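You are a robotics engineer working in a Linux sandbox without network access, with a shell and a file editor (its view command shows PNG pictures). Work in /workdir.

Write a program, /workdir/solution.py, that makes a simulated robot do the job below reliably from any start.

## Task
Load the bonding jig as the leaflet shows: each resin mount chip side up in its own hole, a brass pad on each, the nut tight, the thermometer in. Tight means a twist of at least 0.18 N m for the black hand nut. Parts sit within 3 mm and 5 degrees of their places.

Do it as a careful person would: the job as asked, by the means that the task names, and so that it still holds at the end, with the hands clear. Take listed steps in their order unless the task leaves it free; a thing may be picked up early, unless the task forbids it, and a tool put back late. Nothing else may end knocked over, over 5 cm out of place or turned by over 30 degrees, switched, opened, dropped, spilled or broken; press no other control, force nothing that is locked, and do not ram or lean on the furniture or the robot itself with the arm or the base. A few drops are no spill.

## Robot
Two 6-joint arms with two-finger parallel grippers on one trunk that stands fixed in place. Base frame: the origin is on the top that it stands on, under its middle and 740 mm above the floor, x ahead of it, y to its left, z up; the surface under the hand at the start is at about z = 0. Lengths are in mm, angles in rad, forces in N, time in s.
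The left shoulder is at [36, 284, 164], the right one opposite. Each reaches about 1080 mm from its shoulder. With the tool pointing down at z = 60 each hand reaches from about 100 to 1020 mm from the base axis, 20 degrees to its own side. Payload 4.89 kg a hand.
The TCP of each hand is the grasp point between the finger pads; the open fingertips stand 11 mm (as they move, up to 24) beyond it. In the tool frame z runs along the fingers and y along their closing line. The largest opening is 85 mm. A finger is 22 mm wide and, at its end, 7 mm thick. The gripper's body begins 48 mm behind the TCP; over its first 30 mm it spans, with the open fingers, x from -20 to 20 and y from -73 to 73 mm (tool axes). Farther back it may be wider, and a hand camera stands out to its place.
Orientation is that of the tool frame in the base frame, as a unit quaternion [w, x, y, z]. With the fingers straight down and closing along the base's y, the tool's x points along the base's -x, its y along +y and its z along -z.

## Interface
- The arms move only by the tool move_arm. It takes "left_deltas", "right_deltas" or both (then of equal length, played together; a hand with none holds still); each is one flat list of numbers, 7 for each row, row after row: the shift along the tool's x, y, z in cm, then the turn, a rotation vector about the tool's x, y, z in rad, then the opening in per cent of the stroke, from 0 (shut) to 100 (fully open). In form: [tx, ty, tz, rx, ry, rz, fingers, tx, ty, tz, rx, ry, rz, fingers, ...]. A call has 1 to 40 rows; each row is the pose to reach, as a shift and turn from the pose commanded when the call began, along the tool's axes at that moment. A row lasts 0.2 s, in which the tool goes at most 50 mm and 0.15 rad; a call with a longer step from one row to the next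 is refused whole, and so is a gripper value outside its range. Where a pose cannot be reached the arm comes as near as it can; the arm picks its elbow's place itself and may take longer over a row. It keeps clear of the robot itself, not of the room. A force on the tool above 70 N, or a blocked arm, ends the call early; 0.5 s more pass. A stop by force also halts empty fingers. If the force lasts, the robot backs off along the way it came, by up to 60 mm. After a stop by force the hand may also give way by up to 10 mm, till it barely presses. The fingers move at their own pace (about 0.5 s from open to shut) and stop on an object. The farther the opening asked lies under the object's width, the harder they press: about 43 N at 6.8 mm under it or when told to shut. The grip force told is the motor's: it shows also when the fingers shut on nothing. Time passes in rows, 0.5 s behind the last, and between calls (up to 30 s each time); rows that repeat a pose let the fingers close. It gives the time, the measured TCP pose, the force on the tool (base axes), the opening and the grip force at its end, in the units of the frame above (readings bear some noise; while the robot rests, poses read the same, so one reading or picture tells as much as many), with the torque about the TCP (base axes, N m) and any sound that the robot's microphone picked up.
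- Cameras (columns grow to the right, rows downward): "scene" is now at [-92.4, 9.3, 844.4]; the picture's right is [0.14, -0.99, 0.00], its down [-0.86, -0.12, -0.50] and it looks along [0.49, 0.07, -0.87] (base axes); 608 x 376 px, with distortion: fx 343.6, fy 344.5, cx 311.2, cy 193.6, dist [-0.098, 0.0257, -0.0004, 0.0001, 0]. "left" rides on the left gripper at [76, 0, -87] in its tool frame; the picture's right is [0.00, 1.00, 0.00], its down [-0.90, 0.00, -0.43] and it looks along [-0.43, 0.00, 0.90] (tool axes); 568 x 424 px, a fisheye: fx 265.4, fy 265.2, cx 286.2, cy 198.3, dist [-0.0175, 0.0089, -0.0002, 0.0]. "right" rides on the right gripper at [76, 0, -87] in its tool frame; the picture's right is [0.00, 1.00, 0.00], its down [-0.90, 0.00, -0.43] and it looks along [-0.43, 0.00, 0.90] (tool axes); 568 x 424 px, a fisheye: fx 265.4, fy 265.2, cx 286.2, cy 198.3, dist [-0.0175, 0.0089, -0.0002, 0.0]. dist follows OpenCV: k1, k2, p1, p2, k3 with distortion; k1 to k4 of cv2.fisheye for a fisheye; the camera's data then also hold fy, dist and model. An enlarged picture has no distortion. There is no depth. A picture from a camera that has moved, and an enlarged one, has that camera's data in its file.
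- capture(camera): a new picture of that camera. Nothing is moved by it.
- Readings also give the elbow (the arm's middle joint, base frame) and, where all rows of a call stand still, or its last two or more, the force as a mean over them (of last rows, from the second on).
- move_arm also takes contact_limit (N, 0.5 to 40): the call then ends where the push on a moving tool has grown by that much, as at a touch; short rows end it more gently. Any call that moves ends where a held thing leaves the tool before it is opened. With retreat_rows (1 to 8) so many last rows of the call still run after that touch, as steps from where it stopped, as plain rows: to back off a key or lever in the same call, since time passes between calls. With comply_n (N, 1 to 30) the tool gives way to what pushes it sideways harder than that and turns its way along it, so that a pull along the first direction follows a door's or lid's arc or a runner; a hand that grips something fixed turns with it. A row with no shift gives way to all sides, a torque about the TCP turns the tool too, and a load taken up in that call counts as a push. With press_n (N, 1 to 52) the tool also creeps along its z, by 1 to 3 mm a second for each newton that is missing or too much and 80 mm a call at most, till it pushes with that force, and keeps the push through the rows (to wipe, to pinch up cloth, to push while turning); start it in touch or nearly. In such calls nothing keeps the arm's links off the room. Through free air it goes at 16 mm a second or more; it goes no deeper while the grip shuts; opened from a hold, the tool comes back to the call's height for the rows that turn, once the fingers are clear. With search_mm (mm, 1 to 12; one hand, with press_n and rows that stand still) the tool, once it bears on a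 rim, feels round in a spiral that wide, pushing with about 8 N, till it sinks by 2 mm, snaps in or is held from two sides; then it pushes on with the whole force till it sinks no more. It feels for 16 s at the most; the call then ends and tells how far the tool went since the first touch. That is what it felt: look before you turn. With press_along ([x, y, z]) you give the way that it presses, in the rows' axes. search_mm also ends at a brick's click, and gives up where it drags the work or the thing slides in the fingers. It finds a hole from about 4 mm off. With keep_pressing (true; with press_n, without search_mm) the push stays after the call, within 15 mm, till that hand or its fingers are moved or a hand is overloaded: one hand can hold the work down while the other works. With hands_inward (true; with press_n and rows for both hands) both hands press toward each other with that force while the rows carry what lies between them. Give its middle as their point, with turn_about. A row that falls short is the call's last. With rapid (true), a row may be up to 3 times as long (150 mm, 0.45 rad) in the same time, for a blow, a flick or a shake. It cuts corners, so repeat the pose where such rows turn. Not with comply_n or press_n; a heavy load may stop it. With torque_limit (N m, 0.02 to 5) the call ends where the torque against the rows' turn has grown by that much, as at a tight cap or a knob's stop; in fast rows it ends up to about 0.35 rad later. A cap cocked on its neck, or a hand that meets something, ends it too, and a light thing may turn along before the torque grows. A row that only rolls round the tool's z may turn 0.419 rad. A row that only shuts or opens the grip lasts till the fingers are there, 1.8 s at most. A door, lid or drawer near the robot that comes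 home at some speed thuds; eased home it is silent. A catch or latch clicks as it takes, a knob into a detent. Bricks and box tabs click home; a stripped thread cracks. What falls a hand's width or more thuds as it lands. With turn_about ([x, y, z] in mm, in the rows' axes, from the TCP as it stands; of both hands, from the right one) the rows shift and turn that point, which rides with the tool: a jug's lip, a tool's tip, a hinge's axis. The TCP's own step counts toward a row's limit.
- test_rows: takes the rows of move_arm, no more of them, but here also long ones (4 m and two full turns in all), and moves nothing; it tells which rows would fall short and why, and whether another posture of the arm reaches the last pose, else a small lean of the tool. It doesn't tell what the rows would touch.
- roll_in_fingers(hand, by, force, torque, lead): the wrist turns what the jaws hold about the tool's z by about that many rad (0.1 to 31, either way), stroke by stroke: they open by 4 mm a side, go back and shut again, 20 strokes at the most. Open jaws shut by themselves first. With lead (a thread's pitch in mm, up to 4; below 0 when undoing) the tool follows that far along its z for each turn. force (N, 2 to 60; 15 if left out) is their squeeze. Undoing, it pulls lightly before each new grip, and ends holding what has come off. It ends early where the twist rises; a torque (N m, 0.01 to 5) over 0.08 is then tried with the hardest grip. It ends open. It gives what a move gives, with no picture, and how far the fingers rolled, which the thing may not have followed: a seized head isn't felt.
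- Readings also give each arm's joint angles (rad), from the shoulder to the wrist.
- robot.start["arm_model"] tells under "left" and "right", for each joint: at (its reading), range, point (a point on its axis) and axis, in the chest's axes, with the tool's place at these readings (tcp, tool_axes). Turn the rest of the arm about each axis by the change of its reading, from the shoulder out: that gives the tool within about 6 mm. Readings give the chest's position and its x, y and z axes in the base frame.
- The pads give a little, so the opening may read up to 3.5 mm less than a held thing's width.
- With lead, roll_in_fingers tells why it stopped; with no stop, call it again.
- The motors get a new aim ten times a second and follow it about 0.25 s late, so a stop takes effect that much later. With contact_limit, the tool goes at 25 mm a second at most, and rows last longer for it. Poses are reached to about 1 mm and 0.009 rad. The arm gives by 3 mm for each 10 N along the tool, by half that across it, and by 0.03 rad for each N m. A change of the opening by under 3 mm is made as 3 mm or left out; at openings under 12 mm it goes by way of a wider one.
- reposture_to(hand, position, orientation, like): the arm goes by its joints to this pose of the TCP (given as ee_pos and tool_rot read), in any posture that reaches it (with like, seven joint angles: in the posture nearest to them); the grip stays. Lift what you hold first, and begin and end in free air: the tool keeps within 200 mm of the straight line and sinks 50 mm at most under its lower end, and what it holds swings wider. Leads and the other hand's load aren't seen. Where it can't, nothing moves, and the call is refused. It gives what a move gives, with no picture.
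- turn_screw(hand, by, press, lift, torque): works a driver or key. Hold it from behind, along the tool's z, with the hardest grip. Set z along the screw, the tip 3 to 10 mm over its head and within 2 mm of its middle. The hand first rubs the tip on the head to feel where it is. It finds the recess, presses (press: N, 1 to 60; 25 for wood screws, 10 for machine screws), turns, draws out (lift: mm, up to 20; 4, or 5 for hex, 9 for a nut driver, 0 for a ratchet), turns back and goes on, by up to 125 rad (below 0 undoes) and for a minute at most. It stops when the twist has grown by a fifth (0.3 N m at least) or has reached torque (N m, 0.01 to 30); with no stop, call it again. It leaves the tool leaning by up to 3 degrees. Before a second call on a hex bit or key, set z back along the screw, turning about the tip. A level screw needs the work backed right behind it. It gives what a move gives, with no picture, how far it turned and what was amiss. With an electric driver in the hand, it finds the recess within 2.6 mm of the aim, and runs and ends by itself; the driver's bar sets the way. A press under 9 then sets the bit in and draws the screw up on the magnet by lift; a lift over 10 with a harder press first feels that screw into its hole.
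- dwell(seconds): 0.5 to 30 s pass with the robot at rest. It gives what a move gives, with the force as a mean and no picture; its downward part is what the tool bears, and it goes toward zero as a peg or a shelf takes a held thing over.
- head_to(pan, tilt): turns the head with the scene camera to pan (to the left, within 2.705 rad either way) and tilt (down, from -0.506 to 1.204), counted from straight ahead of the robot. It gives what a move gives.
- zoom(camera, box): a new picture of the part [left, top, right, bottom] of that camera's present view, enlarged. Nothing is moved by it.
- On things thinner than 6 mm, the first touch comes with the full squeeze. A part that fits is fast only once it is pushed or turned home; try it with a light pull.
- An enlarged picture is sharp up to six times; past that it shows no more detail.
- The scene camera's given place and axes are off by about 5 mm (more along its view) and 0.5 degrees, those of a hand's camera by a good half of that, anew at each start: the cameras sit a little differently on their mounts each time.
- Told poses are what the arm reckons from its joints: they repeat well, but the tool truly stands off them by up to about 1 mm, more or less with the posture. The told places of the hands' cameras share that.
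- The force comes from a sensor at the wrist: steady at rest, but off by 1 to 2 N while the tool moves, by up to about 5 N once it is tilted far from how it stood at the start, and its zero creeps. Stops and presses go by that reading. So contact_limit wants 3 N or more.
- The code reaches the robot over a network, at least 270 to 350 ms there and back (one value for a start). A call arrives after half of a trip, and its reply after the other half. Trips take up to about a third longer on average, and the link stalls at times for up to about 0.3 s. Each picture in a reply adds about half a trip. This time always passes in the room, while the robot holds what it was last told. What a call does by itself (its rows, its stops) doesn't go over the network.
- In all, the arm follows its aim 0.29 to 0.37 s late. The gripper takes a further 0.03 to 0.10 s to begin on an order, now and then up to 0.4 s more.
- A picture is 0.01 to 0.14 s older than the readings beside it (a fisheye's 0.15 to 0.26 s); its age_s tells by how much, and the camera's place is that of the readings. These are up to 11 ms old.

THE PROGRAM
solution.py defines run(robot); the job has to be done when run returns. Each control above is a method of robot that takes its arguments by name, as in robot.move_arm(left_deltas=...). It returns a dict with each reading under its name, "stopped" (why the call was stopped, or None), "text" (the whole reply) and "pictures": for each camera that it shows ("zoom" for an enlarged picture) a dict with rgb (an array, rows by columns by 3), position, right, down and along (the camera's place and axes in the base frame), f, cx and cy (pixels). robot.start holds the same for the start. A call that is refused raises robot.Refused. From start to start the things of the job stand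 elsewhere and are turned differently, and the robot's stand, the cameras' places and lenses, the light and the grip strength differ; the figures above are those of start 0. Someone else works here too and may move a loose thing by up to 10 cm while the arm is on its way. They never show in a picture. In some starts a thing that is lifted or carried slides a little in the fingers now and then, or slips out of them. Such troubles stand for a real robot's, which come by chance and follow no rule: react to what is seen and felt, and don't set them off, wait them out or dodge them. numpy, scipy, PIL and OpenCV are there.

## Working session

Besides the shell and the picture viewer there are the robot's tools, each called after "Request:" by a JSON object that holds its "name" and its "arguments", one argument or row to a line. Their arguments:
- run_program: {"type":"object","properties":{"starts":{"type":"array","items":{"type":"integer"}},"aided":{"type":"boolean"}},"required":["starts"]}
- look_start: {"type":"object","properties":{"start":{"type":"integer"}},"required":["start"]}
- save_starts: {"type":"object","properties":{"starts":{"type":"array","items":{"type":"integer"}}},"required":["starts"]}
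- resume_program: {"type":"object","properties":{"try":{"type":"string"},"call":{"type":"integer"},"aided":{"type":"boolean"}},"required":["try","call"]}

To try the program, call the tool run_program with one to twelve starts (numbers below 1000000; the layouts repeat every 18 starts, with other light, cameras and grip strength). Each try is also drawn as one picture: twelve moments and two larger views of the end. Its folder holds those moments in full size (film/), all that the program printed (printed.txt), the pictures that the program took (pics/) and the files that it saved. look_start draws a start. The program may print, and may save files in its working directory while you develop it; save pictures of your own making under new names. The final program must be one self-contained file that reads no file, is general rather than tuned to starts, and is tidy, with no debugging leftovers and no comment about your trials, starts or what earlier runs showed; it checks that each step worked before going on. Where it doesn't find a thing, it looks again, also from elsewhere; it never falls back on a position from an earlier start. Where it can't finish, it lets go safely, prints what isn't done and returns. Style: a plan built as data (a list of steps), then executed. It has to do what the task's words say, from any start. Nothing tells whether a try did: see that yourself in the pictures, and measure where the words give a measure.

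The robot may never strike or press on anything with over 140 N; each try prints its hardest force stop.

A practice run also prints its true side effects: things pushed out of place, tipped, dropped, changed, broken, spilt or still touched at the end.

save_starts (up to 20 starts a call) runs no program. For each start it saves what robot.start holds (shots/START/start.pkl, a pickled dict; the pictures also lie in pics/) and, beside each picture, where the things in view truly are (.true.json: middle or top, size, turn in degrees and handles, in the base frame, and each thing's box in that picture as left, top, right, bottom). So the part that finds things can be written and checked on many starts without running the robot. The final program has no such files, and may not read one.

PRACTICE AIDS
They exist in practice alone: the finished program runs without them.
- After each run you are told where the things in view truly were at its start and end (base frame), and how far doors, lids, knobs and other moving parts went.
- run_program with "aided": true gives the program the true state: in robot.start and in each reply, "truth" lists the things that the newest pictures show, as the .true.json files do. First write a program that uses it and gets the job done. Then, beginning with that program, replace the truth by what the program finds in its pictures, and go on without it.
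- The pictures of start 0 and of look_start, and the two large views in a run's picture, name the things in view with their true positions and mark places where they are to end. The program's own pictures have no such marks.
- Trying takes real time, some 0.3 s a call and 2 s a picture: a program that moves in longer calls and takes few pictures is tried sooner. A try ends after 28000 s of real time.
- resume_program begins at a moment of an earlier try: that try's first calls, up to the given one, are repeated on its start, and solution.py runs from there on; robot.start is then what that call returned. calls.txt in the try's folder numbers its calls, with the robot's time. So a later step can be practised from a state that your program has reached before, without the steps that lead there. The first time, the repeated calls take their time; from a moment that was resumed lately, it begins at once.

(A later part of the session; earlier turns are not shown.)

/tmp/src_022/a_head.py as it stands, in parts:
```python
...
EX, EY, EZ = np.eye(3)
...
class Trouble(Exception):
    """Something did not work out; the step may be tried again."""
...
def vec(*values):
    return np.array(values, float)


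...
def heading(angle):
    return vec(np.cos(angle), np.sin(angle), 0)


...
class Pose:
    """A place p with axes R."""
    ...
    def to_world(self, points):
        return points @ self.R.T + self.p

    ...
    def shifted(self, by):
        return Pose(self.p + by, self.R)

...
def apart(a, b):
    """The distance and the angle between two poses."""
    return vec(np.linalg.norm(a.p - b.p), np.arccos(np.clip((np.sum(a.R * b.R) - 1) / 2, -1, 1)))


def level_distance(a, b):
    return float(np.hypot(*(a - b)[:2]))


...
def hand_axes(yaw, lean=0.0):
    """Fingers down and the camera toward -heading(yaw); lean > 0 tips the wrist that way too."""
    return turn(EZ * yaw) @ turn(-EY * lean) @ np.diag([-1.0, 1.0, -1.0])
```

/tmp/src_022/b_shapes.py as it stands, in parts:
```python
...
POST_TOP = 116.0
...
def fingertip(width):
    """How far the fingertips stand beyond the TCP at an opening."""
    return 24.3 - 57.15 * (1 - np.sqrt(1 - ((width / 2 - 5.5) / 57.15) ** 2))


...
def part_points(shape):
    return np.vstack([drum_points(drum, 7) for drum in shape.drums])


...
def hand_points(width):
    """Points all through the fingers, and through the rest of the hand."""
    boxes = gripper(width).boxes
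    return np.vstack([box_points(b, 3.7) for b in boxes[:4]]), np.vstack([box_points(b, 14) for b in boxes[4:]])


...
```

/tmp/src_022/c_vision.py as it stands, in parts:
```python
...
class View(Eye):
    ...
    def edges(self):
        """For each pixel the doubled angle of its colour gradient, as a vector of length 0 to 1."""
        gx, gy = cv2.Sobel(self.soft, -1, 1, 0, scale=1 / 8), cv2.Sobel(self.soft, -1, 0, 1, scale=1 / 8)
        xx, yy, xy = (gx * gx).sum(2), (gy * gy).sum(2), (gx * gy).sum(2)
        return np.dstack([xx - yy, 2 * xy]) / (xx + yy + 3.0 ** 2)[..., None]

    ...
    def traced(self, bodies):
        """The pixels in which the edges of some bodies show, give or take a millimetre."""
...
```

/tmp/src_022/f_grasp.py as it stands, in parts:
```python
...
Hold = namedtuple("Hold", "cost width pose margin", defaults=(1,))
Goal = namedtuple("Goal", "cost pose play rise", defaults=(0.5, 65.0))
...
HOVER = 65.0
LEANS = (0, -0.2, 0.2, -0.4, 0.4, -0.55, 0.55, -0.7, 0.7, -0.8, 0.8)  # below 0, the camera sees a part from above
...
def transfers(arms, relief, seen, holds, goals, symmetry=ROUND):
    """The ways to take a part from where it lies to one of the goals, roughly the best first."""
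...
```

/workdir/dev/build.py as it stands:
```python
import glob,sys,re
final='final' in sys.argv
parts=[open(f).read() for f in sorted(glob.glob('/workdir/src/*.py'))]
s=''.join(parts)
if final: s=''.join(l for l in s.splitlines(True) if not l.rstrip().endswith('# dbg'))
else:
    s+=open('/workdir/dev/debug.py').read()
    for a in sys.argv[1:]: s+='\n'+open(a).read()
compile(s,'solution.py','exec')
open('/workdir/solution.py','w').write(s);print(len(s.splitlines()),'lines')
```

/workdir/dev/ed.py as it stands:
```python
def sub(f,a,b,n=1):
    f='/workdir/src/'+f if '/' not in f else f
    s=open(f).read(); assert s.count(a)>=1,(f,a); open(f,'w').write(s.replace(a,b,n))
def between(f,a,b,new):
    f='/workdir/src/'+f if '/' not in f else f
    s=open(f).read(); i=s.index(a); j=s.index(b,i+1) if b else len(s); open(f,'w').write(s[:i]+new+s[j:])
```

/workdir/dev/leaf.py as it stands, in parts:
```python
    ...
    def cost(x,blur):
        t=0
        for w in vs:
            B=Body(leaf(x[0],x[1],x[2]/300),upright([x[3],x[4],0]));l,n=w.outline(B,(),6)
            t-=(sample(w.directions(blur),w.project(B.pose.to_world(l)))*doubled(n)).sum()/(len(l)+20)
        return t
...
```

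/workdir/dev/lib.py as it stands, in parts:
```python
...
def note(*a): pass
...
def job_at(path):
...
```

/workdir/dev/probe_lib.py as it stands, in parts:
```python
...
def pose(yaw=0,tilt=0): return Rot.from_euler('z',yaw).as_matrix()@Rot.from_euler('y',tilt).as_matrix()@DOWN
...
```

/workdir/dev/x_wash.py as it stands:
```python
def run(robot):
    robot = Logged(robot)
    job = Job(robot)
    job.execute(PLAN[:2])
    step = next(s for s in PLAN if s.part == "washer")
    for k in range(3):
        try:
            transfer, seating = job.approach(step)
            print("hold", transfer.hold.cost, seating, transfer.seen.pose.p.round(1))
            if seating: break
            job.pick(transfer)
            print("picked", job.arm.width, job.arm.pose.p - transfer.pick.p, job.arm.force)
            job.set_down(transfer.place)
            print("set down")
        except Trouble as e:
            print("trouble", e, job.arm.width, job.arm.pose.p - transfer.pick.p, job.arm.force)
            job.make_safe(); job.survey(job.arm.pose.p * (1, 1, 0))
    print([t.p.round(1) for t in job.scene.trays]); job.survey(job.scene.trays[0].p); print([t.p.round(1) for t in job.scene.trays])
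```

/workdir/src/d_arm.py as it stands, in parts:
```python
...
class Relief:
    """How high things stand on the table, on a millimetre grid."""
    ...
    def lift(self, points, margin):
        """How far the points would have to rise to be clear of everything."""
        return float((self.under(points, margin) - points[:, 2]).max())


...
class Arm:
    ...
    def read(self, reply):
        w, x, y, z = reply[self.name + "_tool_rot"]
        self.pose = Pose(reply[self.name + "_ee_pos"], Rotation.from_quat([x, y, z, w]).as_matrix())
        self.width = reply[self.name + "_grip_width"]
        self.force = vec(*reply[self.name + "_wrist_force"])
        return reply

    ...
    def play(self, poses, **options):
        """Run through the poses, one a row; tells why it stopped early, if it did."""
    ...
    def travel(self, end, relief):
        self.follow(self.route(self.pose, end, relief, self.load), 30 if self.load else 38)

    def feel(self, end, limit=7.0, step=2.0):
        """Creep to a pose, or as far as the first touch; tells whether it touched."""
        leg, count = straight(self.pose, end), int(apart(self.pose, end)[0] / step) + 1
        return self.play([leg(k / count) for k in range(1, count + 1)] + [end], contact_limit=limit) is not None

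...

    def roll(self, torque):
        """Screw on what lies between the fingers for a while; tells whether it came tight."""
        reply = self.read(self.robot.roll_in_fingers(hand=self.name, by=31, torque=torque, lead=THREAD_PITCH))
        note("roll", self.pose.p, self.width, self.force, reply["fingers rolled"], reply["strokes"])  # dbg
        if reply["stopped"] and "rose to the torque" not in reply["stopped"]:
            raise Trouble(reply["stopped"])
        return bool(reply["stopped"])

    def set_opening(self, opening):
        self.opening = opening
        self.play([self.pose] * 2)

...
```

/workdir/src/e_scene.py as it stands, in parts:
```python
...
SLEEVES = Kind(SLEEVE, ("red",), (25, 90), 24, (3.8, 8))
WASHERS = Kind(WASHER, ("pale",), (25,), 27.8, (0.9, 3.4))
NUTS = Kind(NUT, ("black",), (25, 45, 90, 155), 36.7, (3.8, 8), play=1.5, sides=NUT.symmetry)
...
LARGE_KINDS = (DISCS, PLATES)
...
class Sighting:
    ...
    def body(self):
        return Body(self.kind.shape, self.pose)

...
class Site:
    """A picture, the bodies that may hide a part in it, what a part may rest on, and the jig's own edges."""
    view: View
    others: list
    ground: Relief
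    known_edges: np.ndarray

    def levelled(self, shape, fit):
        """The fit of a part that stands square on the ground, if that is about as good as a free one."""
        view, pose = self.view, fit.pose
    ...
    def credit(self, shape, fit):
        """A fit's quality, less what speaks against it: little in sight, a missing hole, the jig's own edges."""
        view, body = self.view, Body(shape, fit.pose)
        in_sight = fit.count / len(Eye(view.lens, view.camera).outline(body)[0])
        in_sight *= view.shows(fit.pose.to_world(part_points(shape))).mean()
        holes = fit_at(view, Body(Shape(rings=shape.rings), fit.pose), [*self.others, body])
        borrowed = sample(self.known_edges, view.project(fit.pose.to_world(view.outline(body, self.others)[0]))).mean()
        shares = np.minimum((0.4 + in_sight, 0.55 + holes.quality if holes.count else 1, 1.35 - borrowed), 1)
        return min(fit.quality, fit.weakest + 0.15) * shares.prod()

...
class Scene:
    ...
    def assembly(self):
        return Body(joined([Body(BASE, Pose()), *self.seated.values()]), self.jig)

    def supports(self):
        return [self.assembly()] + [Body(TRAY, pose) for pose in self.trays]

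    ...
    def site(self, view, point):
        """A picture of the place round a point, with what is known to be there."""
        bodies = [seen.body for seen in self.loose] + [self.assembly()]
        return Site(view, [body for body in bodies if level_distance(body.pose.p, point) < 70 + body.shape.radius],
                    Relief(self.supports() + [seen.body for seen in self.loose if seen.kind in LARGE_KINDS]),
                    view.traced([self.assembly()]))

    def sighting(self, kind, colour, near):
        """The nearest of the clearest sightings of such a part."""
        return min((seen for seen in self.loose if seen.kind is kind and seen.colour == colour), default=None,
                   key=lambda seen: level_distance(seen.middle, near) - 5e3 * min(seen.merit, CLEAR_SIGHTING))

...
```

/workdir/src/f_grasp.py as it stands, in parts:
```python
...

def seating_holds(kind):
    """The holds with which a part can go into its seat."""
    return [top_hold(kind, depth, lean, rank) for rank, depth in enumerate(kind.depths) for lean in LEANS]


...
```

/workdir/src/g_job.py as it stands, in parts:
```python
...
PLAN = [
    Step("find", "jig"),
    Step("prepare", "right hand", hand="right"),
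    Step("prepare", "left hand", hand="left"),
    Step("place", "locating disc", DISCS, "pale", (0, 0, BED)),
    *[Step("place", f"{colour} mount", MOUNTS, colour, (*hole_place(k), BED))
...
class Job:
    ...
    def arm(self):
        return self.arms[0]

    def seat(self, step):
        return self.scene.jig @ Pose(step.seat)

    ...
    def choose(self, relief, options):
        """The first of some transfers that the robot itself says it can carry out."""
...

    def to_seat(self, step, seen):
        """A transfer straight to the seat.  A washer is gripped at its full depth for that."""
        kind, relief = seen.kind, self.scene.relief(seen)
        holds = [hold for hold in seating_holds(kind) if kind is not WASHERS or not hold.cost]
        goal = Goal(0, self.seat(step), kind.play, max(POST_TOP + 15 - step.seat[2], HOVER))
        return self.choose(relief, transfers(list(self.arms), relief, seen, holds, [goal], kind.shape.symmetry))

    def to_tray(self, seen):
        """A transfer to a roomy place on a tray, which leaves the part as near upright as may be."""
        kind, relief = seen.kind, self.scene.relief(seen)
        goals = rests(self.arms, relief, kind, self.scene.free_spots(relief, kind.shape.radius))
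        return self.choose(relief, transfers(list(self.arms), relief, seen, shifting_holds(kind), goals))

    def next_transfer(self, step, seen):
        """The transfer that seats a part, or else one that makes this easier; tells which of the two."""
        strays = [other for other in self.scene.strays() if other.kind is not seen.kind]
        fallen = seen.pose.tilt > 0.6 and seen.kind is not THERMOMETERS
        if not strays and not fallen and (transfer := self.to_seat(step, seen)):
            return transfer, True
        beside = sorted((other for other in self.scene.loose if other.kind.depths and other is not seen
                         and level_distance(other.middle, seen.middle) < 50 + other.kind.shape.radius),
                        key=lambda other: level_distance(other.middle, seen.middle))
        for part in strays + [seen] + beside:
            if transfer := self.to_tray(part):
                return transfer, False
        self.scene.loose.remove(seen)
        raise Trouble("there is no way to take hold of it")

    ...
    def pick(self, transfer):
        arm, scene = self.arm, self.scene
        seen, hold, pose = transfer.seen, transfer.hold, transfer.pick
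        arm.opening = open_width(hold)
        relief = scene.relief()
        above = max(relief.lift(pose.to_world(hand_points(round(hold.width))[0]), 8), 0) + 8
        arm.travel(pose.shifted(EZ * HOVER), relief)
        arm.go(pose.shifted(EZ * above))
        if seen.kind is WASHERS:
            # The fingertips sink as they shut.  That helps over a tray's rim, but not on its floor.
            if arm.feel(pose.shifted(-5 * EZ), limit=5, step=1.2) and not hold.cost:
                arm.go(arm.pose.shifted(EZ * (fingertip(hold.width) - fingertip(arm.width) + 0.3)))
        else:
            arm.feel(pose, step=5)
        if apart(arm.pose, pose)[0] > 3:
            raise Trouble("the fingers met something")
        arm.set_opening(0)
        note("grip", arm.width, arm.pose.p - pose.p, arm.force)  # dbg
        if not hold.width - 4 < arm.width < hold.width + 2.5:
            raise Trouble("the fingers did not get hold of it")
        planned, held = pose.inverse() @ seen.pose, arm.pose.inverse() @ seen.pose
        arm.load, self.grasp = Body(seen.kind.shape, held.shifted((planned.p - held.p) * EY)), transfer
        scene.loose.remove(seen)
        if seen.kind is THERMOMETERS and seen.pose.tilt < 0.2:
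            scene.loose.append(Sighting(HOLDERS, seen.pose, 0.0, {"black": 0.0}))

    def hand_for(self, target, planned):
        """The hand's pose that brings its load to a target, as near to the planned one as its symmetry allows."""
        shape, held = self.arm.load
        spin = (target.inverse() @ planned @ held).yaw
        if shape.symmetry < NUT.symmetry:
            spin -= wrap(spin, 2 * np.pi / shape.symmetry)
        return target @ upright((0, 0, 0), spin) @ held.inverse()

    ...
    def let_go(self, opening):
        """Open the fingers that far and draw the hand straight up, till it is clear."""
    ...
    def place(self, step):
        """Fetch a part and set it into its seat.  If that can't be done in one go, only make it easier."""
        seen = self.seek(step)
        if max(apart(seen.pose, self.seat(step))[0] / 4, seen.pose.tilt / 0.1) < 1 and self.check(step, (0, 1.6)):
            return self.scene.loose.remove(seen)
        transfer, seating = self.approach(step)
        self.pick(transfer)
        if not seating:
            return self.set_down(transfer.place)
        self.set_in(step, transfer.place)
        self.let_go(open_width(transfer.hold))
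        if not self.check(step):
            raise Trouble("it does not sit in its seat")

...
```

```bash
cd /workdir; cp -r src /tmp/src_024; (python dev/t_ident.py 024_start47:026-043 > /tmp/a1.txt; python dev/t_ident.py 022_start61:001-048 > /tmp/a2.txt; python dev/t_ident.py 021_start43:001-048 > /tmp/a3.txt) 2>&1 | tail -3
python - <<'E'
import sys; sys.path.insert(0,'dev')
from ed import *
sub('e_scene.py','''        bodies = [seen.body for seen in self.loose] + [self.assembly()]
        return Site(view, [body for body in bodies if level_distance(body.pose.p, point) < 70 + body.shape.radius],
                    Relief(self.supports() + [seen.body for seen in self.loose if seen.kind in LARGE_KINDS]),
                    view.traced([self.assembly()]))
''','''        bodies = [seen.body for seen in self.loose] + [self.assembly()]
        near = [body for body in bodies if level_distance(body.pose.p, point) < 70 + body.shape.radius]
        ground = Relief(self.supports() + [seen.body for seen in self.loose if seen.kind in LARGE_KINDS])
        return Site(view, near, ground, view.traced(near))
''')
sub('e_scene.py','''what a part may rest on, and the jig's own edges."""''','''what a part may rest on, and those bodies' edges."""''')
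sub('e_scene.py','''little in sight, a missing hole, the jig's own edges."""''','''little in sight, a missing hole, another body's edges."""''')
E
(python dev/t_ident.py 024_start47:026-043 > /tmp/b1.txt; python dev/t_ident.py 022_start61:001-048 > /tmp/b2.txt; python dev/t_ident.py 021_start43:001-048 > /tmp/b3.txt) 2>&1 | tail -3
for k in 1 2 3; do diff <(cut -d' ' -f1,2,4,5 /tmp/a$k.txt) <(cut -d' ' -f1,2,4,5 /tmp/b$k.txt); wc -l < /tmp/a$k.txt; done
```

```text
8c8
< start47 036 +thermo thermo/0/0.53
---
> start47 036 + nut/150/0.32
10c10
< start47 039 + thermo/89/0.22
---
> start47 039 + thermo/0/0.33
12c12
< start47 042 + thermo/0/0.26
---
> start47 042 + thermo/0/0.20
12
22c22
< start61 024 + thermo/0/0.22
---
> start61 024 + thermo/0/0.20
37,40c37,40
< start61 044 + mount/0/0.30
< start61 045 + sleeve/90/0.32
< start61 046 + thermo/11/0.28
< start61 048 + sleeve/87/0.32
---
> start61 044 + nut/52/0.21
> start61 045 + thermo/180/0.17
> start61 046 + thermo/11/0.08
> start61 048 + thermo/180/0.21
40
19c19
< start43 021 + thermo/0/0.19
---
> start43 021 + thermo/0/0.17
31c31
< start43 035 + thermo/5/0.32
---
> start43 035 + thermo/66/0.26
35,37c35,37
< start43 042 + sleeve/90/0.35
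< start43 043 + thermo/12/0.27
< start43 045 + mount/0/0.32
---
> start43 042 + sleeve/88/0.18
> start43 043 + thermo/12/0.08
> start43 045 + washer/0/0.23
38
```

```bash
cd /workdir; python - <<'E'
import sys; sys.path.insert(0,'dev')
from ed import *
sub('g_job.py','''        arm.set_opening(0)
        note("grip"''','''        arm.set_opening(hold.width - 1 if seen.kind is WASHERS and hold.cost else 0)
        note("grip"''')
E
python dev/build.py dev/x_wash.py
```

```text
1952 lines
```

Request:
{"name": "run_program", "arguments": {
  "starts": [47,29]
}}

```text
start 47: the program ran to its end; ended at 362 s after 154 calls; force stops 0; side effects: none; picture: runs/025_start47/film.png
truly, at the start (base frame, mm): bonding jig base middle [390.0, 170.0, 58.0], turned -90.0 degrees; white locating disc middle [455.0, 455.0, 21.0], turned -90.0 degrees; black resin mount middle [335.0, 484.0, 18.0], turned 77.0 degrees; yellow resin mount middle [287.0, 345.0, 18.0], turned -90.0 degrees; green resin mount middle [350.0, 345.0, 18.0], turned -90.0 degrees; orange resin mount middle [331.0, 434.0, 18.0], turned 113.0 degrees; blue resin mount middle [224.0, 569.0, 10.0], turned 42.0 degrees; brass pressure pad middle [354.0, -5.0, 23.0], turned -90.0 degrees; brass pressure pad middle [354.0, -80.0, 23.0], turned -90.0 degrees; brass pressure pad middle [354.0, -155.0, 23.0], turned -90.0 degrees; brass pressure pad middle [286.0, -5.0, 23.0], turned -90.0 degrees; brass pressure pad middle [286.0, -80.0, 23.0], turned -90.0 degrees; brass pressure pad middle [286.0, -155.0, 23.0], turned -90.0 degrees; pressure plate middle [465.0, -18.0, 19.0], turned -90.0 degrees; red buffer sleeve middle [505.0, -125.0, 16.0], turned -90.0 degrees; thick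 washer middle [515.0, -196.0, 11.0], turned 7.0 degrees
truly, at the end (base frame, mm): bonding jig base middle [390.0, 170.0, 58.0], turned -90.0 degrees; white locating disc middle [455.0, 455.0, 21.0], turned -90.0 degrees; red resin mount middle [281.0, 462.0, 18.0], turned 10.0 degrees; black resin mount middle [335.0, 484.0, 18.0], turned 77.0 degrees; yellow resin mount middle [287.0, 345.0, 18.0], turned -90.0 degrees; green resin mount middle [350.0, 345.0, 18.0], turned -90.0 degrees; orange resin mount middle [331.0, 434.0, 18.0], turned 113.0 degrees; blue resin mount middle [224.0, 569.0, 10.0], turned 42.0 degrees; brass pressure pad middle [354.0, -4.0, 23.0], turned -90.0 degrees; brass pressure pad middle [354.0, -79.0, 23.0], turned -90.0 degrees; brass pressure pad middle [354.0, -154.0, 23.0], turned -90.0 degrees; brass pressure pad middle [286.0, -5.0, 23.0], turned -90.0 degrees; brass pressure pad middle [286.0, -80.0, 23.0], turned -90.0 degrees; brass pressure pad middle [286.0, -155.0, 23.0], turned -90.0 degrees; pressure plate middle [465.0, -17.0, 19.0], turned -90.0 degrees; red buffer sleeve middle [505.0, -124.0, 16.0], turned -90.0 degrees
hold 1 False [ 514.7 -195.9    8. ]
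picked 26.4 [-0.14070409  0.35097522  0.12069344] [-0.5 -1.2  4.3]
set down
hold 1 False [ 514.9 -195.2    8. ]
picked 26.8 [ 0.67483157 -0.17536355  0.02069344] [-0.5 -0.4  4.4]
set down
hold 1 False [ 515.  -195.2    8. ]
picked 27.2 [ 0.35337682 -0.17838632  0.22069344] [-0.5 -1.3  5. ]
set down
[array([389. , -80.3,   0. ])]
[array([389.3, -79.3,   0. ])]

start 29: the program ran to its end; ended at 257 s after 121 calls; force stops 0; side effects: none; picture: runs/025_start29/film.png
truly, at the start (base frame, mm): bonding jig base middle [390.0, 170.0, 58.0], turned -90.0 degrees; white locating disc middle [455.0, 455.0, 21.0], turned -90.0 degrees; red resin mount middle [281.0, 462.0, 18.0], turned 10.0 degrees; black resin mount middle [335.0, 484.0, 18.0], turned 77.0 degrees; yellow resin mount middle [287.0, 345.0, 18.0], turned -90.0 degrees; green resin mount middle [350.0, 345.0, 18.0], turned -90.0 degrees; orange resin mount middle [331.0, 434.0, 18.0], turned 113.0 degrees; blue resin mount middle [224.0, 569.0, 10.0], turned 42.0 degrees; brass pressure pad middle [354.0, -5.0, 23.0], turned -90.0 degrees; brass pressure pad middle [354.0, -80.0, 23.0], turned -90.0 degrees; brass pressure pad middle [354.0, -155.0, 23.0], turned -90.0 degrees; brass pressure pad middle [286.0, -5.0, 23.0], turned -90.0 degrees; brass pressure pad middle [286.0, -80.0, 23.0], turned -90.0 degrees; brass pressure pad middle [286.0, -155.0, 23.0], turned -90.0 degrees; pressure plate middle [465.0, -18.0, 19.0], turned -90.0 degrees; red buffer sleeve middle [505.0, -125.0, 16.0], turned -90.0 degrees
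truly, at the end (base frame, mm): bonding jig base middle [390.0, 170.0, 58.0], turned -90.0 degrees; white locating disc middle [455.0, 455.0, 21.0], turned -90.0 degrees; red resin mount middle [281.0, 462.0, 18.0], turned 10.0 degrees; black resin mount middle [335.0, 484.0, 18.0], turned 77.0 degrees; yellow resin mount middle [287.0, 345.0, 18.0], turned -90.0 degrees; green resin mount middle [350.0, 345.0, 18.0], turned -90.0 degrees; orange resin mount middle [331.0, 434.0, 18.0], turned 113.0 degrees; blue resin mount middle [224.0, 569.0, 10.0], turned 42.0 degrees; brass pressure pad middle [353.0, -4.0, 23.0], turned -90.0 degrees; brass pressure pad middle [354.0, -79.0, 23.0], turned -90.0 degrees; brass pressure pad middle [354.0, -154.0, 23.0], turned -90.0 degrees; brass pressure pad middle [285.0, -5.0, 23.0], turned -90.0 degrees; brass pressure pad middle [286.0, -80.0, 23.0], turned -90.0 degrees; brass pressure pad middle [286.0, -155.0, 23.0], turned -90.0 degrees; pressure plate middle [464.0, -17.0, 19.0], turned -90.0 degrees; red buffer sleeve middle [474.0, -145.0, 16.0], turned -89.0 degrees
hold 1 False [ 514.5 -196.9    8. ]
trouble the fingers met something 35.2 [-0.10150601 -0.49778228 -2.97930655] [ 0.1 -0.4 -0.7]
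hold 1 False [ 514.6 -196.9    8. ]
trouble the fingers met something 35.6 [ 0.19714503 -0.42672168 -4.37930656] [-0.2  0.1  2.7]
hold 1 False [ 514.4 -196.8    8. ]
picked 28.0 [ 0.28013768  0.61449489 -0.97930656] [-0.2  1.8  2.9]
set down
[array([389.3, -79.6,  -0. ])]
[array([388.9, -80. ,   0. ])]
```

```bash
cd /workdir; python - <<'E'
import sys; sys.path.insert(0,'dev')
from ed import *
sub('g_job.py','arm.set_opening(hold.width - 1 if seen.kind is WASHERS and hold.cost else 0)','arm.set_opening(0)')
sub('g_job.py','''            # The fingertips sink as they shut.  That helps over a tray's rim, but not on its floor.
            if arm.feel(pose.shifted(-5 * EZ), limit=5, step=1.2) and not hold.cost:
''','''            # So thin a part is gripped just over the floor, and the fingertips sink as they shut.
            if arm.feel(pose.shifted(-5 * EZ), limit=5, step=1.2):
''')
sub('e_scene.py','27.8, (0.9, 3.4))','27.8, (0.9,))')
between('g_job.py','    def to_seat(','    def to_tray(','''    def to_seat(self, step, seen):
        """A transfer straight to the seat."""
        kind, relief = seen.kind, self.scene.relief(seen)
        goal = Goal(0, self.seat(step), kind.play, max(POST_TOP + 15 - step.seat[2], HOVER))
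        options = transfers(list(self.arms), relief, seen, seating_holds(kind), [goal], kind.shape.symmetry)
        return self.choose(relief, options)

''')
sub('g_job.py','''    def next_transfer(''','''    def to_side(self, seen):
        """A transfer in which the shut fingertips draw a flat part along the floor, to where it has more room."""
        kind, relief = seen.kind, self.scene.relief(seen)
        holds = [fingertip_hold(kind, lean) for lean in LEANS]
        return self.choose(relief, transfers(list(self.arms), relief, seen, holds, slides(relief, seen)))

    def next_transfer(''')
sub('g_job.py','''            if transfer := self.to_tray(part):
''','''            if transfer := self.to_tray(part) or (part.kind is WASHERS and self.to_side(part)):
''')
sub('g_job.py','''    def hand_for(''','''    def draw_aside(self, transfer):
        """Set the shut fingertips on a part and slide it to its goal."""
        arm = self.arm
        arm.opening = 0
        arm.travel(transfer.pick.shifted(12 * EZ), self.scene.relief())
        if not arm.feel(transfer.pick.shifted(-3 * EZ), limit=5):
            raise Trouble("the fingers did not find it")
        arm.wipe(transfer.place.p - transfer.pick.p)
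        note("wiped", arm.pose.p - transfer.place.p, arm.force)  # dbg
        transfer.seen.pose = transfer.goal.pose
        self.let_go(0)

    def hand_for(''')
sub('g_job.py','''        self.pick(transfer)
        if not seating:''','''        if not transfer.hold.width:
            return self.draw_aside(transfer)
        self.pick(transfer)
        if not seating:''')
sub('d_arm.py','''    def roll(self''','''    def wipe(self, shift):
        """Move level, pressing lightly down."""
        poses = [self.pose.shifted(shift * share) for share in (*np.linspace(0, 1, 9), 1, 1)]
        self.play(poses, press_n=5, press_along=list(self.pose.R.T @ -EZ))

    def roll(self''')
sub('f_grasp.py','''def seating_holds(''','''def fingertip_hold(kind, lean):
    """The shut fingers standing on top of a part."""
    axes = hand_axes(0, lean)
    return Hold(0, 0, Pose(EZ * kind.shape.height - axes @ vec(11 * np.sign(lean), 0, fingertip(0)), axes))


def seating_holds(''')
s=open('src/f_grasp.py').read()
s+='''

def slides(relief, seen):
    """Goals to which a part can slide in a straight line; the less room it has there, the more they cost."""
    points = seen.pose.to_world(part_points(seen.kind.shape))
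    shifts = [25 * heading(angle) for angle in np.arange(12) * np.pi / 6]
    return [Goal(sum(relief.lift(points + shift, room) > 1 for room in (4, 8, 12, 16)), seen.pose.shifted(shift))
            for shift in shifts if all(relief.lift(points + shift * k / 5, 0) < 1 for k in range(1, 6))]
'''
open('src/f_grasp.py','w').write(s)
E
sed -i 's/            job.pick(transfer)/            if not transfer.hold.width:\n                job.draw_aside(transfer); print("drawn to", transfer.goal.pose.p.round(1)); continue\n            job.pick(transfer)/' dev/x_wash.py
python - <<'E'
import sys; sys.path.insert(0,'/workdir/dev')
from lib import *
# sign check: the fingers' lowest point should be on the part's top, near its axis
for lean in (0,0.4,-0.4):
    h=fingertip_hold(WASHERS,lean); p=h.pose.to_world(hand_points(0)[0]); k=p[:,2].argmin(); print(lean,p[k], np.pi-h.pose.tilt)
for run in ('022_start61','022_start47'):
    f=sorted(glob.glob(f'/workdir/runs/{run}/state/18_*.pkl'))[0]
    job=job_at(f); step=next(s for s in PLAN if s.part=='washer'); seen=job.scene.sighting(WASHERS,'pale',job.scene.jig.p)
    relief=job.scene.relief(seen)
    print([(g.cost,(g.pose.p-seen.pose.p).round()) for g in slides(relief,seen)])
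    for t in islice(transfers(list(job.arms),relief,seen,[fingertip_hold(WASHERS,l) for l in LEANS],slides(relief,seen)),3):
        print(t.cost,t.arm.name,t.pick.p,t.place.p,apart(t.pick,t.place))
E
```

```text
0 [11.  0.  5.] 0.0
0.4 [0. 0. 5.] 0.3999999999999999
-0.4 [0. 0. 5.] 0.3999999999999999
[(4, array([ 0., 25.,  0.])), (1, array([-12.,  22.,   0.])), (1, array([-22.,  12.,   0.])), (4, array([-25.,   0.,   0.]))]
1.2054529705782462 right [ 471.53 -394.41   37.03] [ 449.88 -381.91   37.03] [25.  0.]
1.2173244791395226 right [ 471.53 -394.41   37.03] [ 449.88 -381.91   37.03] [25.  0.]
1.2323552265844349 right [ 471.53 -394.41   37.03] [ 449.88 -381.91   37.03] [25.  0.]
[(3, array([ 0., 25.,  0.])), (0, array([-12.,  22.,   0.])), (1, array([-22.,  12.,   0.])), (4, array([-25.,   0.,   0.]))]
0.8031521636587333 right [ 514.   -196.18   37.03] [ 501.5  -174.53   37.03] [25.  0.]
0.8158296975038455 right [ 514.   -196.18   37.03] [ 501.5  -174.53   37.03] [25.  0.]
0.8297929455760611 right [ 514.   -196.18   37.03] [ 501.5  -174.53   37.03] [25.  0.]
```

```bash
cd /workdir; diff -r /tmp/src_024 src | grep -c '^[<>]'; grep -n "draw_aside\|to_side\|def wipe\|def slides\|fingertip_hold" src/*.py dev/x_wash.py; python dev/build.py dev/x_wash.py; ls runs | tail -3
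```

```text
63
src/d_arm.py:183:    def wipe(self, shift):
src/f_grasp.py:27:def fingertip_hold(kind, lean):
src/f_grasp.py:159:def slides(relief, seen):
src/g_job.py:284:    def to_side(self, seen):
src/g_job.py:287:        holds = [fingertip_hold(kind, lean) for lean in LEANS]
src/g_job.py:300:            if transfer := self.to_tray(part) or (part.kind is WASHERS and self.to_side(part)):
src/g_job.py:346:    def draw_aside(self, transfer):
src/g_job.py:453:            return self.draw_aside(transfer)
dev/x_wash.py:12:                job.draw_aside(transfer); print("drawn to", transfer.goal.pose.p.round(1)); continue
1993 lines
024_start61
025_start29
025_start47
```

Request:
{"name": "run_program", "arguments": {
  "starts": [47,61]
}}

```text
start 47: the program ran to its end; ended at 163 s after 72 calls; force stops 0; side effects: none; picture: runs/026_start47/film.png
truly, at the start (base frame, mm): bonding jig base middle [390.0, 170.0, 58.0], turned -90.0 degrees; white locating disc middle [455.0, 455.0, 21.0], turned -90.0 degrees; black resin mount middle [335.0, 484.0, 18.0], turned 77.0 degrees; yellow resin mount middle [287.0, 345.0, 18.0], turned -90.0 degrees; green resin mount middle [350.0, 345.0, 18.0], turned -90.0 degrees; orange resin mount middle [331.0, 434.0, 18.0], turned 113.0 degrees; blue resin mount middle [224.0, 569.0, 10.0], turned 42.0 degrees; brass pressure pad middle [354.0, -5.0, 23.0], turned -90.0 degrees; brass pressure pad middle [354.0, -80.0, 23.0], turned -90.0 degrees; brass pressure pad middle [354.0, -155.0, 23.0], turned -90.0 degrees; brass pressure pad middle [286.0, -5.0, 23.0], turned -90.0 degrees; brass pressure pad middle [286.0, -80.0, 23.0], turned -90.0 degrees; brass pressure pad middle [286.0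, -155.0, 23.0], turned -90.0 degrees; pressure plate middle [465.0, -18.0, 19.0], turned -90.0 degrees; red buffer sleeve middle [505.0, -125.0, 16.0], turned -90.0 degrees; thick washer middle [515.0, -196.0, 11.0], turned 7.0 degrees
truly, at the end (base frame, mm): bonding jig base middle [390.0, 170.0, 58.0], turned -90.0 degrees; white locating disc middle [455.0, 455.0, 21.0], turned -90.0 degrees; red resin mount middle [281.0, 462.0, 18.0], turned 10.0 degrees; black resin mount middle [335.0, 484.0, 18.0], turned 77.0 degrees; yellow resin mount middle [287.0, 345.0, 18.0], turned -90.0 degrees; green resin mount middle [350.0, 345.0, 18.0], turned -90.0 degrees; orange resin mount middle [331.0, 434.0, 18.0], turned 113.0 degrees; blue resin mount middle [224.0, 569.0, 10.0], turned 42.0 degrees; brass pressure pad middle [354.0, -5.0, 23.0], turned -90.0 degrees; brass pressure pad middle [354.0, -80.0, 23.0], turned -90.0 degrees; brass pressure pad middle [354.0, -155.0, 23.0], turned -90.0 degrees; brass pressure pad middle [286.0, -5.0, 23.0], turned -90.0 degrees; brass pressure pad middle [286.0, -80.0, 23.0], turned -90.0 degrees; brass pressure pad middle [286.0, -155.0, 23.0], turned -90.0 degrees; pressure plate middle [465.0, -18.0, 19.0], turned -90.0 degrees; red buffer sleeve middle [505.0, -125.0, 16.0], turned -90.0 degrees
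hold 0 False [ 514.9 -196.1    8. ]
drawn to [ 502.4 -174.4    8. ]
hold 0 True [ 502.9 -175.1    8. ]
[array([389.5, -80.6,  -0. ])]
[array([389.3, -80.4,  -0. ])]

start 61: the program ran to its end; ended at 164 s after 73 calls; force stops 0; side effects: none; picture: runs/026_start61/film.png
truly, at the start (base frame, mm): bonding jig base middle [340.0, -30.0, 58.0], turned -90.0 degrees; white locating disc middle [405.0, 255.0, 21.0], turned -90.0 degrees; red resin mount middle [225.0, 222.0, 18.0], turned -53.0 degrees; black resin mount middle [285.0, 329.0, 18.0], turned -45.0 degrees; yellow resin mount middle [237.0, 145.0, 18.0], turned -90.0 degrees; green resin mount middle [300.0, 145.0, 18.0], turned -90.0 degrees; orange resin mount middle [300.0, 220.0, 18.0], turned -90.0 degrees; blue resin mount middle [237.0, 295.0, 18.0], turned -90.0 degrees; brass pressure pad middle [277.0, -271.0, 23.0], turned 70.0 degrees; brass pressure pad middle [408.0, -318.0, 23.0], turned 9.0 degrees; brass pressure pad middle [304.0, -355.0, 23.0], turned -90.0 degrees; brass pressure pad middle [236.0, -205.0, 23.0], turned -90.0 degrees; brass pressure pad middle [213.0, -278.0, 23.0], turned 135.0 degrees; brass pressure pad middle [236.0, -355.0, 23.0], turned -90.0 degrees; pressure plate middle [415.0, -218.0, 19.0], turned -90.0 degrees; red buffer sleeve middle [455.0, -325.0, 16.0], turned -90.0 degrees
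truly, at the end (base frame, mm): bonding jig base middle [340.0, -30.0, 58.0], turned -90.0 degrees; white locating disc middle [405.0, 255.0, 21.0], turned -90.0 degrees; red resin mount middle [225.0, 222.0, 18.0], turned -53.0 degrees; black resin mount middle [285.0, 329.0, 18.0], turned -45.0 degrees; yellow resin mount middle [237.0, 145.0, 18.0], turned -90.0 degrees; green resin mount middle [300.0, 145.0, 18.0], turned -90.0 degrees; orange resin mount middle [300.0, 220.0, 18.0], turned -90.0 degrees; blue resin mount middle [237.0, 295.0, 18.0], turned -90.0 degrees; brass pressure pad middle [277.0, -271.0, 23.0], turned 70.0 degrees; brass pressure pad middle [408.0, -318.0, 23.0], turned 9.0 degrees; brass pressure pad middle [304.0, -355.0, 23.0], turned -90.0 degrees; brass pressure pad middle [236.0, -205.0, 23.0], turned -90.0 degrees; brass pressure pad middle [213.0, -278.0, 23.0], turned 135.0 degrees; brass pressure pad middle [236.0, -355.0, 23.0], turned -90.0 degrees; pressure plate middle [415.0, -218.0, 19.0], turned -90.0 degrees; red buffer sleeve middle [455.0, -325.0, 16.0], turned -90.0 degrees
hold 0 False [ 472.  -394.8    8. ]
drawn to [ 450.3 -382.3    8. ]
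hold 0 True [ 450.4 -382.4    8. ]
[array([ 340.5, -280. ,   -0. ])]
[array([ 340.9, -280.1,   -0. ])]
```

```bash
cd /workdir; python dev/build.py; rm -rf /tmp/src_027; cp -r src /tmp/src_027; cat dev/sum.py
```

```text
1972 lines
"""python dev/sum.py RUNPREFIX : one-screen summary of debug runs."""
import sys,glob,re,numpy as np
for run in sorted(r for a in sys.argv[1:] for r in glob.glob(f'/workdir/runs/{a}*')):
    L=open(run+'/log.txt').read().splitlines(); print('##',run.split('/')[-1],L[-1])
    step='';low={}
    nums=lambda s:[float(x) for x in re.findall(r'-?\d+\.?\d*',s)]
    def worst(k,v): low[k]=min(low.get(k,9),v)
    for l in L:
        w=l.split(); c=w[0]; t=' '.join(w[3:]); k=w[3]; n=nums(t)
        if k=='==': 
            if t==step: print(c,'again',t)
            step=t; continue
        say=False
        if k=='unreachable': low['unreachable']=low.get('unreachable',0)+1
        if k in('TROUBLE','SOUND','searched') or k=='STOPPED' and 'twist' not in t: say=True
        if k=='load': worst(k,n[6]); say=np.linalg.norm(n[:3])>2.5 or np.linalg.norm(n[3:6])>3 or n[6]<.55
        if k=='examine': worst(k,n[7]); say=np.linalg.norm(n[3:6])>4 or n[6]>1 or n[7]<.58
        if k=='confirm': worst(k,n[4]); say=n[4]<.55 or np.hypot(*n[:2])>1.8 or abs(n[2])>1.5 or n[3]>2.5
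        if k=='jig': worst(k,n[7]); say=n[7]<.6
        if k=='find_jig': say=n[4]<.55
        if k=='scene': worst('scene',n[3]); worst('leaflet',n[8])
        pass
        if k=='transfer': say=n[0]>3 or n[1]>0 or n[5]>.1 or n[6]>.1
        if k=='survey':
            it=re.findall(r'\((\d) (\w+) \[(.*?)\] (\d+) ([\d.]+)\)',t); print(c,'survey',len(it),'parts;',' '.join(f'{a}{b}[{p}]/{ti}/{float(m):.2f}' for a,b,p,ti,m in it if int(ti)>2 or float(m)<.62))
        if say: print(c,step[13:30],'|',t[:130])
    print('lowest',{k:round(v,2) for k,v in low.items()})
```

Request:
{"name": "run_program", "arguments": {
  "starts": [28,33,19,20]
}}

```text
start 28: the program ran to its end; ended at 1096 s after 449 calls; force stops 0; side effects: none; picture: runs/027_start28/film.png
truly, at the start (base frame, mm): bonding jig base middle [340.0, 20.0, 58.0], turned -90.0 degrees; white locating disc middle [417.0, 330.0, 21.0], turned 95.0 degrees; red resin mount middle [217.0, 261.0, 18.0], turned -137.0 degrees; black resin mount middle [300.0, 345.0, 18.0], turned -90.0 degrees; yellow resin mount middle [237.0, 195.0, 18.0], turned -90.0 degrees; green resin mount middle [229.0, 370.0, 18.0], turned 164.0 degrees; orange resin mount middle [281.0, 241.0, 18.0], turned 8.0 degrees; blue resin mount middle [248.0, 320.0, 18.0], turned -76.0 degrees; brass pressure pad middle [304.0, -155.0, 23.0], turned -90.0 degrees; brass pressure pad middle [316.0, -255.0, 23.0], turned 161.0 degrees; brass pressure pad middle [290.0, -324.0, 23.0], turned -17.0 degrees; brass pressure pad middle [236.0, -155.0, 23.0], turned -90.0 degrees; brass pressure pad middle [236.0, -230.0, 23.0], turned -90.0 degrees; brass pressure pad middle [215.0, -287.0, 23.0], turned 54.0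 degrees; pressure plate middle [415.0, -168.0, 19.0], turned -90.0 degrees; red buffer sleeve middle [455.0, -275.0, 16.0], turned -90.0 degrees
truly, at the end (base frame, mm): bonding jig base middle [340.0, 20.0, 58.0], turned -90.0 degrees; white locating disc middle [340.0, 19.0, 34.0], turned -90.0 degrees; red resin mount middle [340.0, -28.0, 31.0], turned 131.0 degrees; black resin mount middle [382.0, -5.0, 31.0], turned -131.0 degrees; yellow resin mount middle [382.0, 44.0, 31.0], turned -94.0 degrees; green resin mount middle [340.0, 67.0, 31.0], turned -105.0 degrees; orange resin mount middle [298.0, 43.0, 31.0], turned 4.0 degrees; blue resin mount middle [299.0, -5.0, 31.0], turned 147.0 degrees; brass pressure pad middle [299.0, -5.0, 52.0], turned -89.0 degrees; brass pressure pad middle [382.0, 44.0, 52.0], turned 160.0 degrees; brass pressure pad middle [340.0, -28.0, 52.0], turned 12.0 degrees; brass pressure pad middle [298.0, 43.0, 52.0], turned -91.0 degrees; brass pressure pad middle [339.0, 67.0, 52.0], turned -78.0 degrees; brass pressure pad middle [382.0, -4.0, 52.0], turned 9.0 degrees; pressure plate middle [339.0, 20.0, 61.0], turned -90.0 degrees; red buffer sleeve middle [340.0, 20.0, 80.0], turned -98.0 degrees
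While trying to place the pad on the green mount: it slipped out of the fingers
While trying to place the buffer sleeve: it slipped out of the fingers
The jig is loaded.

start 33: the program ran to its end; ended at 969 s after 392 calls; force stops 0; side effects: none; picture: runs/027_start33/film.png
truly, at the start (base frame, mm): bonding jig base middle [290.0, 20.0, 58.0], turned -90.0 degrees; white locating disc middle [355.0, 305.0, 21.0], turned -90.0 degrees; red resin mount middle [182.0, 277.0, 18.0], turned 104.0 degrees; black resin mount middle [237.0, 366.0, 18.0], turned 50.0 degrees; yellow resin mount middle [187.0, 195.0, 18.0], turned -90.0 degrees; green resin mount middle [250.0, 195.0, 18.0], turned -90.0 degrees; orange resin mount middle [250.0, 270.0, 18.0], turned -90.0 degrees; blue resin mount middle [180.0, 366.0, 18.0], turned -167.0 degrees; brass pressure pad middle [254.0, -155.0, 23.0], turned -90.0 degrees; brass pressure pad middle [254.0, -212.0, 23.0], turned -134.0 degrees; brass pressure pad middle [254.0, -305.0, 23.0], turned -90.0 degrees; brass pressure pad middle [186.0, -155.0, 23.0], turned -90.0 degrees; brass pressure pad middle [172.0, -246.0, 23.0], turned 23.0 degrees; brass pressure pad middle [177.0, -327.0, 23.0], turned -117.0 degrees; pressure plate middle [365.0, -168.0, 19.0], turned -90.0 degrees; red buffer sleeve middle [405.0, -275.0, 16.0], turned -90.0 degrees
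truly, at the end (base frame, mm): bonding jig base middle [289.0, 19.0, 58.0], turned -90.0 degrees; white locating disc middle [289.0, 20.0, 34.0], turned -90.0 degrees; red resin mount middle [289.0, -28.0, 31.0], turned 26.0 degrees; black resin mount middle [331.0, -4.0, 31.0], turned 49.0 degrees; green resin mount middle [289.0, 68.0, 31.0], turned -117.0 degrees; orange resin mount middle [248.0, 43.0, 31.0], turned -87.0 degrees; brass pressure pad middle [247.0, -4.0, 52.0], turned -89.0 degrees; brass pressure pad middle [289.0, 68.0, 52.0], turned -118.0 degrees; brass pressure pad middle [332.0, -5.0, 52.0], turned -105.0 degrees; brass pressure pad middle [247.0, 43.0, 52.0], turned -91.0 degrees; brass pressure pad middle [332.0, 44.0, 52.0], turned 22.0 degrees; brass pressure pad middle [290.0, -28.0, 52.0], turned 168.0 degrees; pressure plate middle [290.0, 20.0, 61.0], turned -90.0 degrees; red buffer sleeve middle [290.0, 20.0, 80.0], turned -92.0 degrees; thick washer middle [290.0, 19.0, 90.0], turned -89.0 degrees; dial thermometer middle [357.0, -49.0, 43.0], turned -89.0 degrees
The jig is loaded.

start 19: the program ran to its end; ended at 962 s after 391 calls; force stops 0; side effects: none; picture: runs/027_start19/film.png
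truly, at the start (base frame, mm): bonding jig base middle [290.0, -30.0, 58.0], turned -90.0 degrees; white locating disc middle [351.0, 282.0, 21.0], turned -167.0 degrees; red resin mount middle [187.0, 220.0, 18.0], turned -90.0 degrees; black resin mount middle [231.0, 319.0, 18.0], turned 86.0 degrees; yellow resin mount middle [187.0, 145.0, 18.0], turned -90.0 degrees; green resin mount middle [250.0, 145.0, 18.0], turned -90.0 degrees; orange resin mount middle [232.0, 236.0, 18.0], turned 89.0 degrees; blue resin mount middle [187.0, 295.0, 18.0], turned -90.0 degrees; brass pressure pad middle [254.0, -205.0, 23.0], turned -90.0 degrees; brass pressure pad middle [254.0, -280.0, 23.0], turned -90.0 degrees; brass pressure pad middle [254.0, -355.0, 23.0], turned -90.0 degrees; brass pressure pad middle [186.0, -205.0, 23.0], turned -90.0 degrees; brass pressure pad middle [193.0, -260.0, 23.0], turned 5.0 degrees; brass pressure pad middle [168.0, -361.0, 23.0], turned -7.0 degrees; pressure plate middle [365.0, -218.0, 19.0], turned -90.0 degrees; red buffer sleeve middle [449.0, -424.0, 8.0], turned 74.0 degrees
truly, at the end (base frame, mm): bonding jig base middle [289.0, -31.0, 58.0], turned -90.0 degrees; white locating disc middle [290.0, -31.0, 34.0], turned -90.0 degrees; red resin mount middle [290.0, -79.0, 31.0], turned 178.0 degrees; black resin mount middle [331.0, -55.0, 31.0], turned 86.0 degrees; yellow resin mount middle [332.0, -7.0, 31.0], turned -62.0 degrees; green resin mount middle [290.0, 17.0, 31.0], turned -116.0 degrees; orange resin mount middle [248.0, -7.0, 31.0], turned 28.0 degrees; blue resin mount middle [248.0, -55.0, 31.0], turned 121.0 degrees; brass pressure pad middle [248.0, -54.0, 52.0], turned -89.0 degrees; brass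 pressure pad middle [332.0, -7.0, 52.0], turned -89.0 degrees; brass pressure pad middle [332.0, -55.0, 52.0], turned -120.0 degrees; brass pressure pad middle [249.0, -7.0, 52.0], turned -91.0 degrees; brass pressure pad middle [291.0, 17.0, 52.0], turned 6.0 degrees; brass pressure pad middle [290.0, -79.0, 52.0], turned -52.0 degrees; pressure plate middle [290.0, -31.0, 61.0], turned -90.0 degrees; red buffer sleeve middle [290.0, -30.0, 80.0], turned 102.0 degrees
The jig is loaded.

start 20: the program ran to its end; ended at 952 s after 389 calls; force stops 0; side effects: none; picture: runs/027_start20/film.png
truly, at the start (base frame, mm): bonding jig base middle [340.0, 20.0, 58.0], turned -90.0 degrees; white locating disc middle [410.0, 320.0, 21.0], turned -90.0 degrees; red resin mount middle [242.0, 285.0, 18.0], turned -90.0 degrees; black resin mount middle [304.0, 360.0, 18.0], turned -90.0 degrees; yellow resin mount middle [242.0, 210.0, 18.0], turned -90.0 degrees; green resin mount middle [305.0, 210.0, 18.0], turned -90.0 degrees; orange resin mount middle [305.0, 285.0, 18.0], turned -90.0 degrees; blue resin mount middle [252.0, 353.0, 18.0], turned 28.0 degrees; brass pressure pad middle [304.0, -155.0, 23.0], turned -90.0 degrees; brass pressure pad middle [304.0, -230.0, 23.0], turned -90.0 degrees; brass pressure pad middle [304.0, -305.0, 23.0], turned -90.0 degrees; brass pressure pad middle [236.0, -155.0, 23.0], turned -90.0 degrees; brass pressure pad middle [236.0, -230.0, 23.0], turned -90.0 degrees; brass pressure pad middle [236.0, -305.0, 23.0], turned -90.0 degrees; pressure plate middle [415.0, -168.0, 19.0], turned -90.0 degrees; red buffer sleeve middle [439.0, -285.0, 16.0], turned -146.0 degrees
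truly, at the end (base frame, mm): bonding jig base middle [339.0, 20.0, 58.0], turned -90.0 degrees; white locating disc middle [339.0, 20.0, 34.0], turned -90.0 degrees; red resin mount middle [339.0, -28.0, 31.0], turned -65.0 degrees; black resin mount middle [380.0, -5.0, 31.0], turned -122.0 degrees; yellow resin mount middle [380.0, 44.0, 31.0], turned -91.0 degrees; green resin mount middle [340.0, 68.0, 31.0], turned -118.0 degrees; orange resin mount middle [297.0, 44.0, 31.0], turned -88.0 degrees; blue resin mount middle [297.0, -3.0, 31.0], turned -16.0 degrees; brass pressure pad middle [297.0, -4.0, 52.0], turned -89.0 degrees; brass pressure pad middle [339.0, 67.0, 52.0], turned -59.0 degrees; brass pressure pad middle [380.0, -4.0, 52.0], turned -91.0 degrees; brass pressure pad middle [297.0, 44.0, 52.0], turned -91.0 degrees; brass pressure pad middle [381.0, 44.0, 52.0], turned -90.0 degrees; brass pressure pad middle [339.0, -28.0, 52.0], turned -76.0 degrees; pressure plate middle [340.0, 19.0, 61.0], turned -90.0 degrees; red buffer sleeve middle [340.0, 19.0, 80.0], turned -147.0 degrees
The jig is loaded.
```

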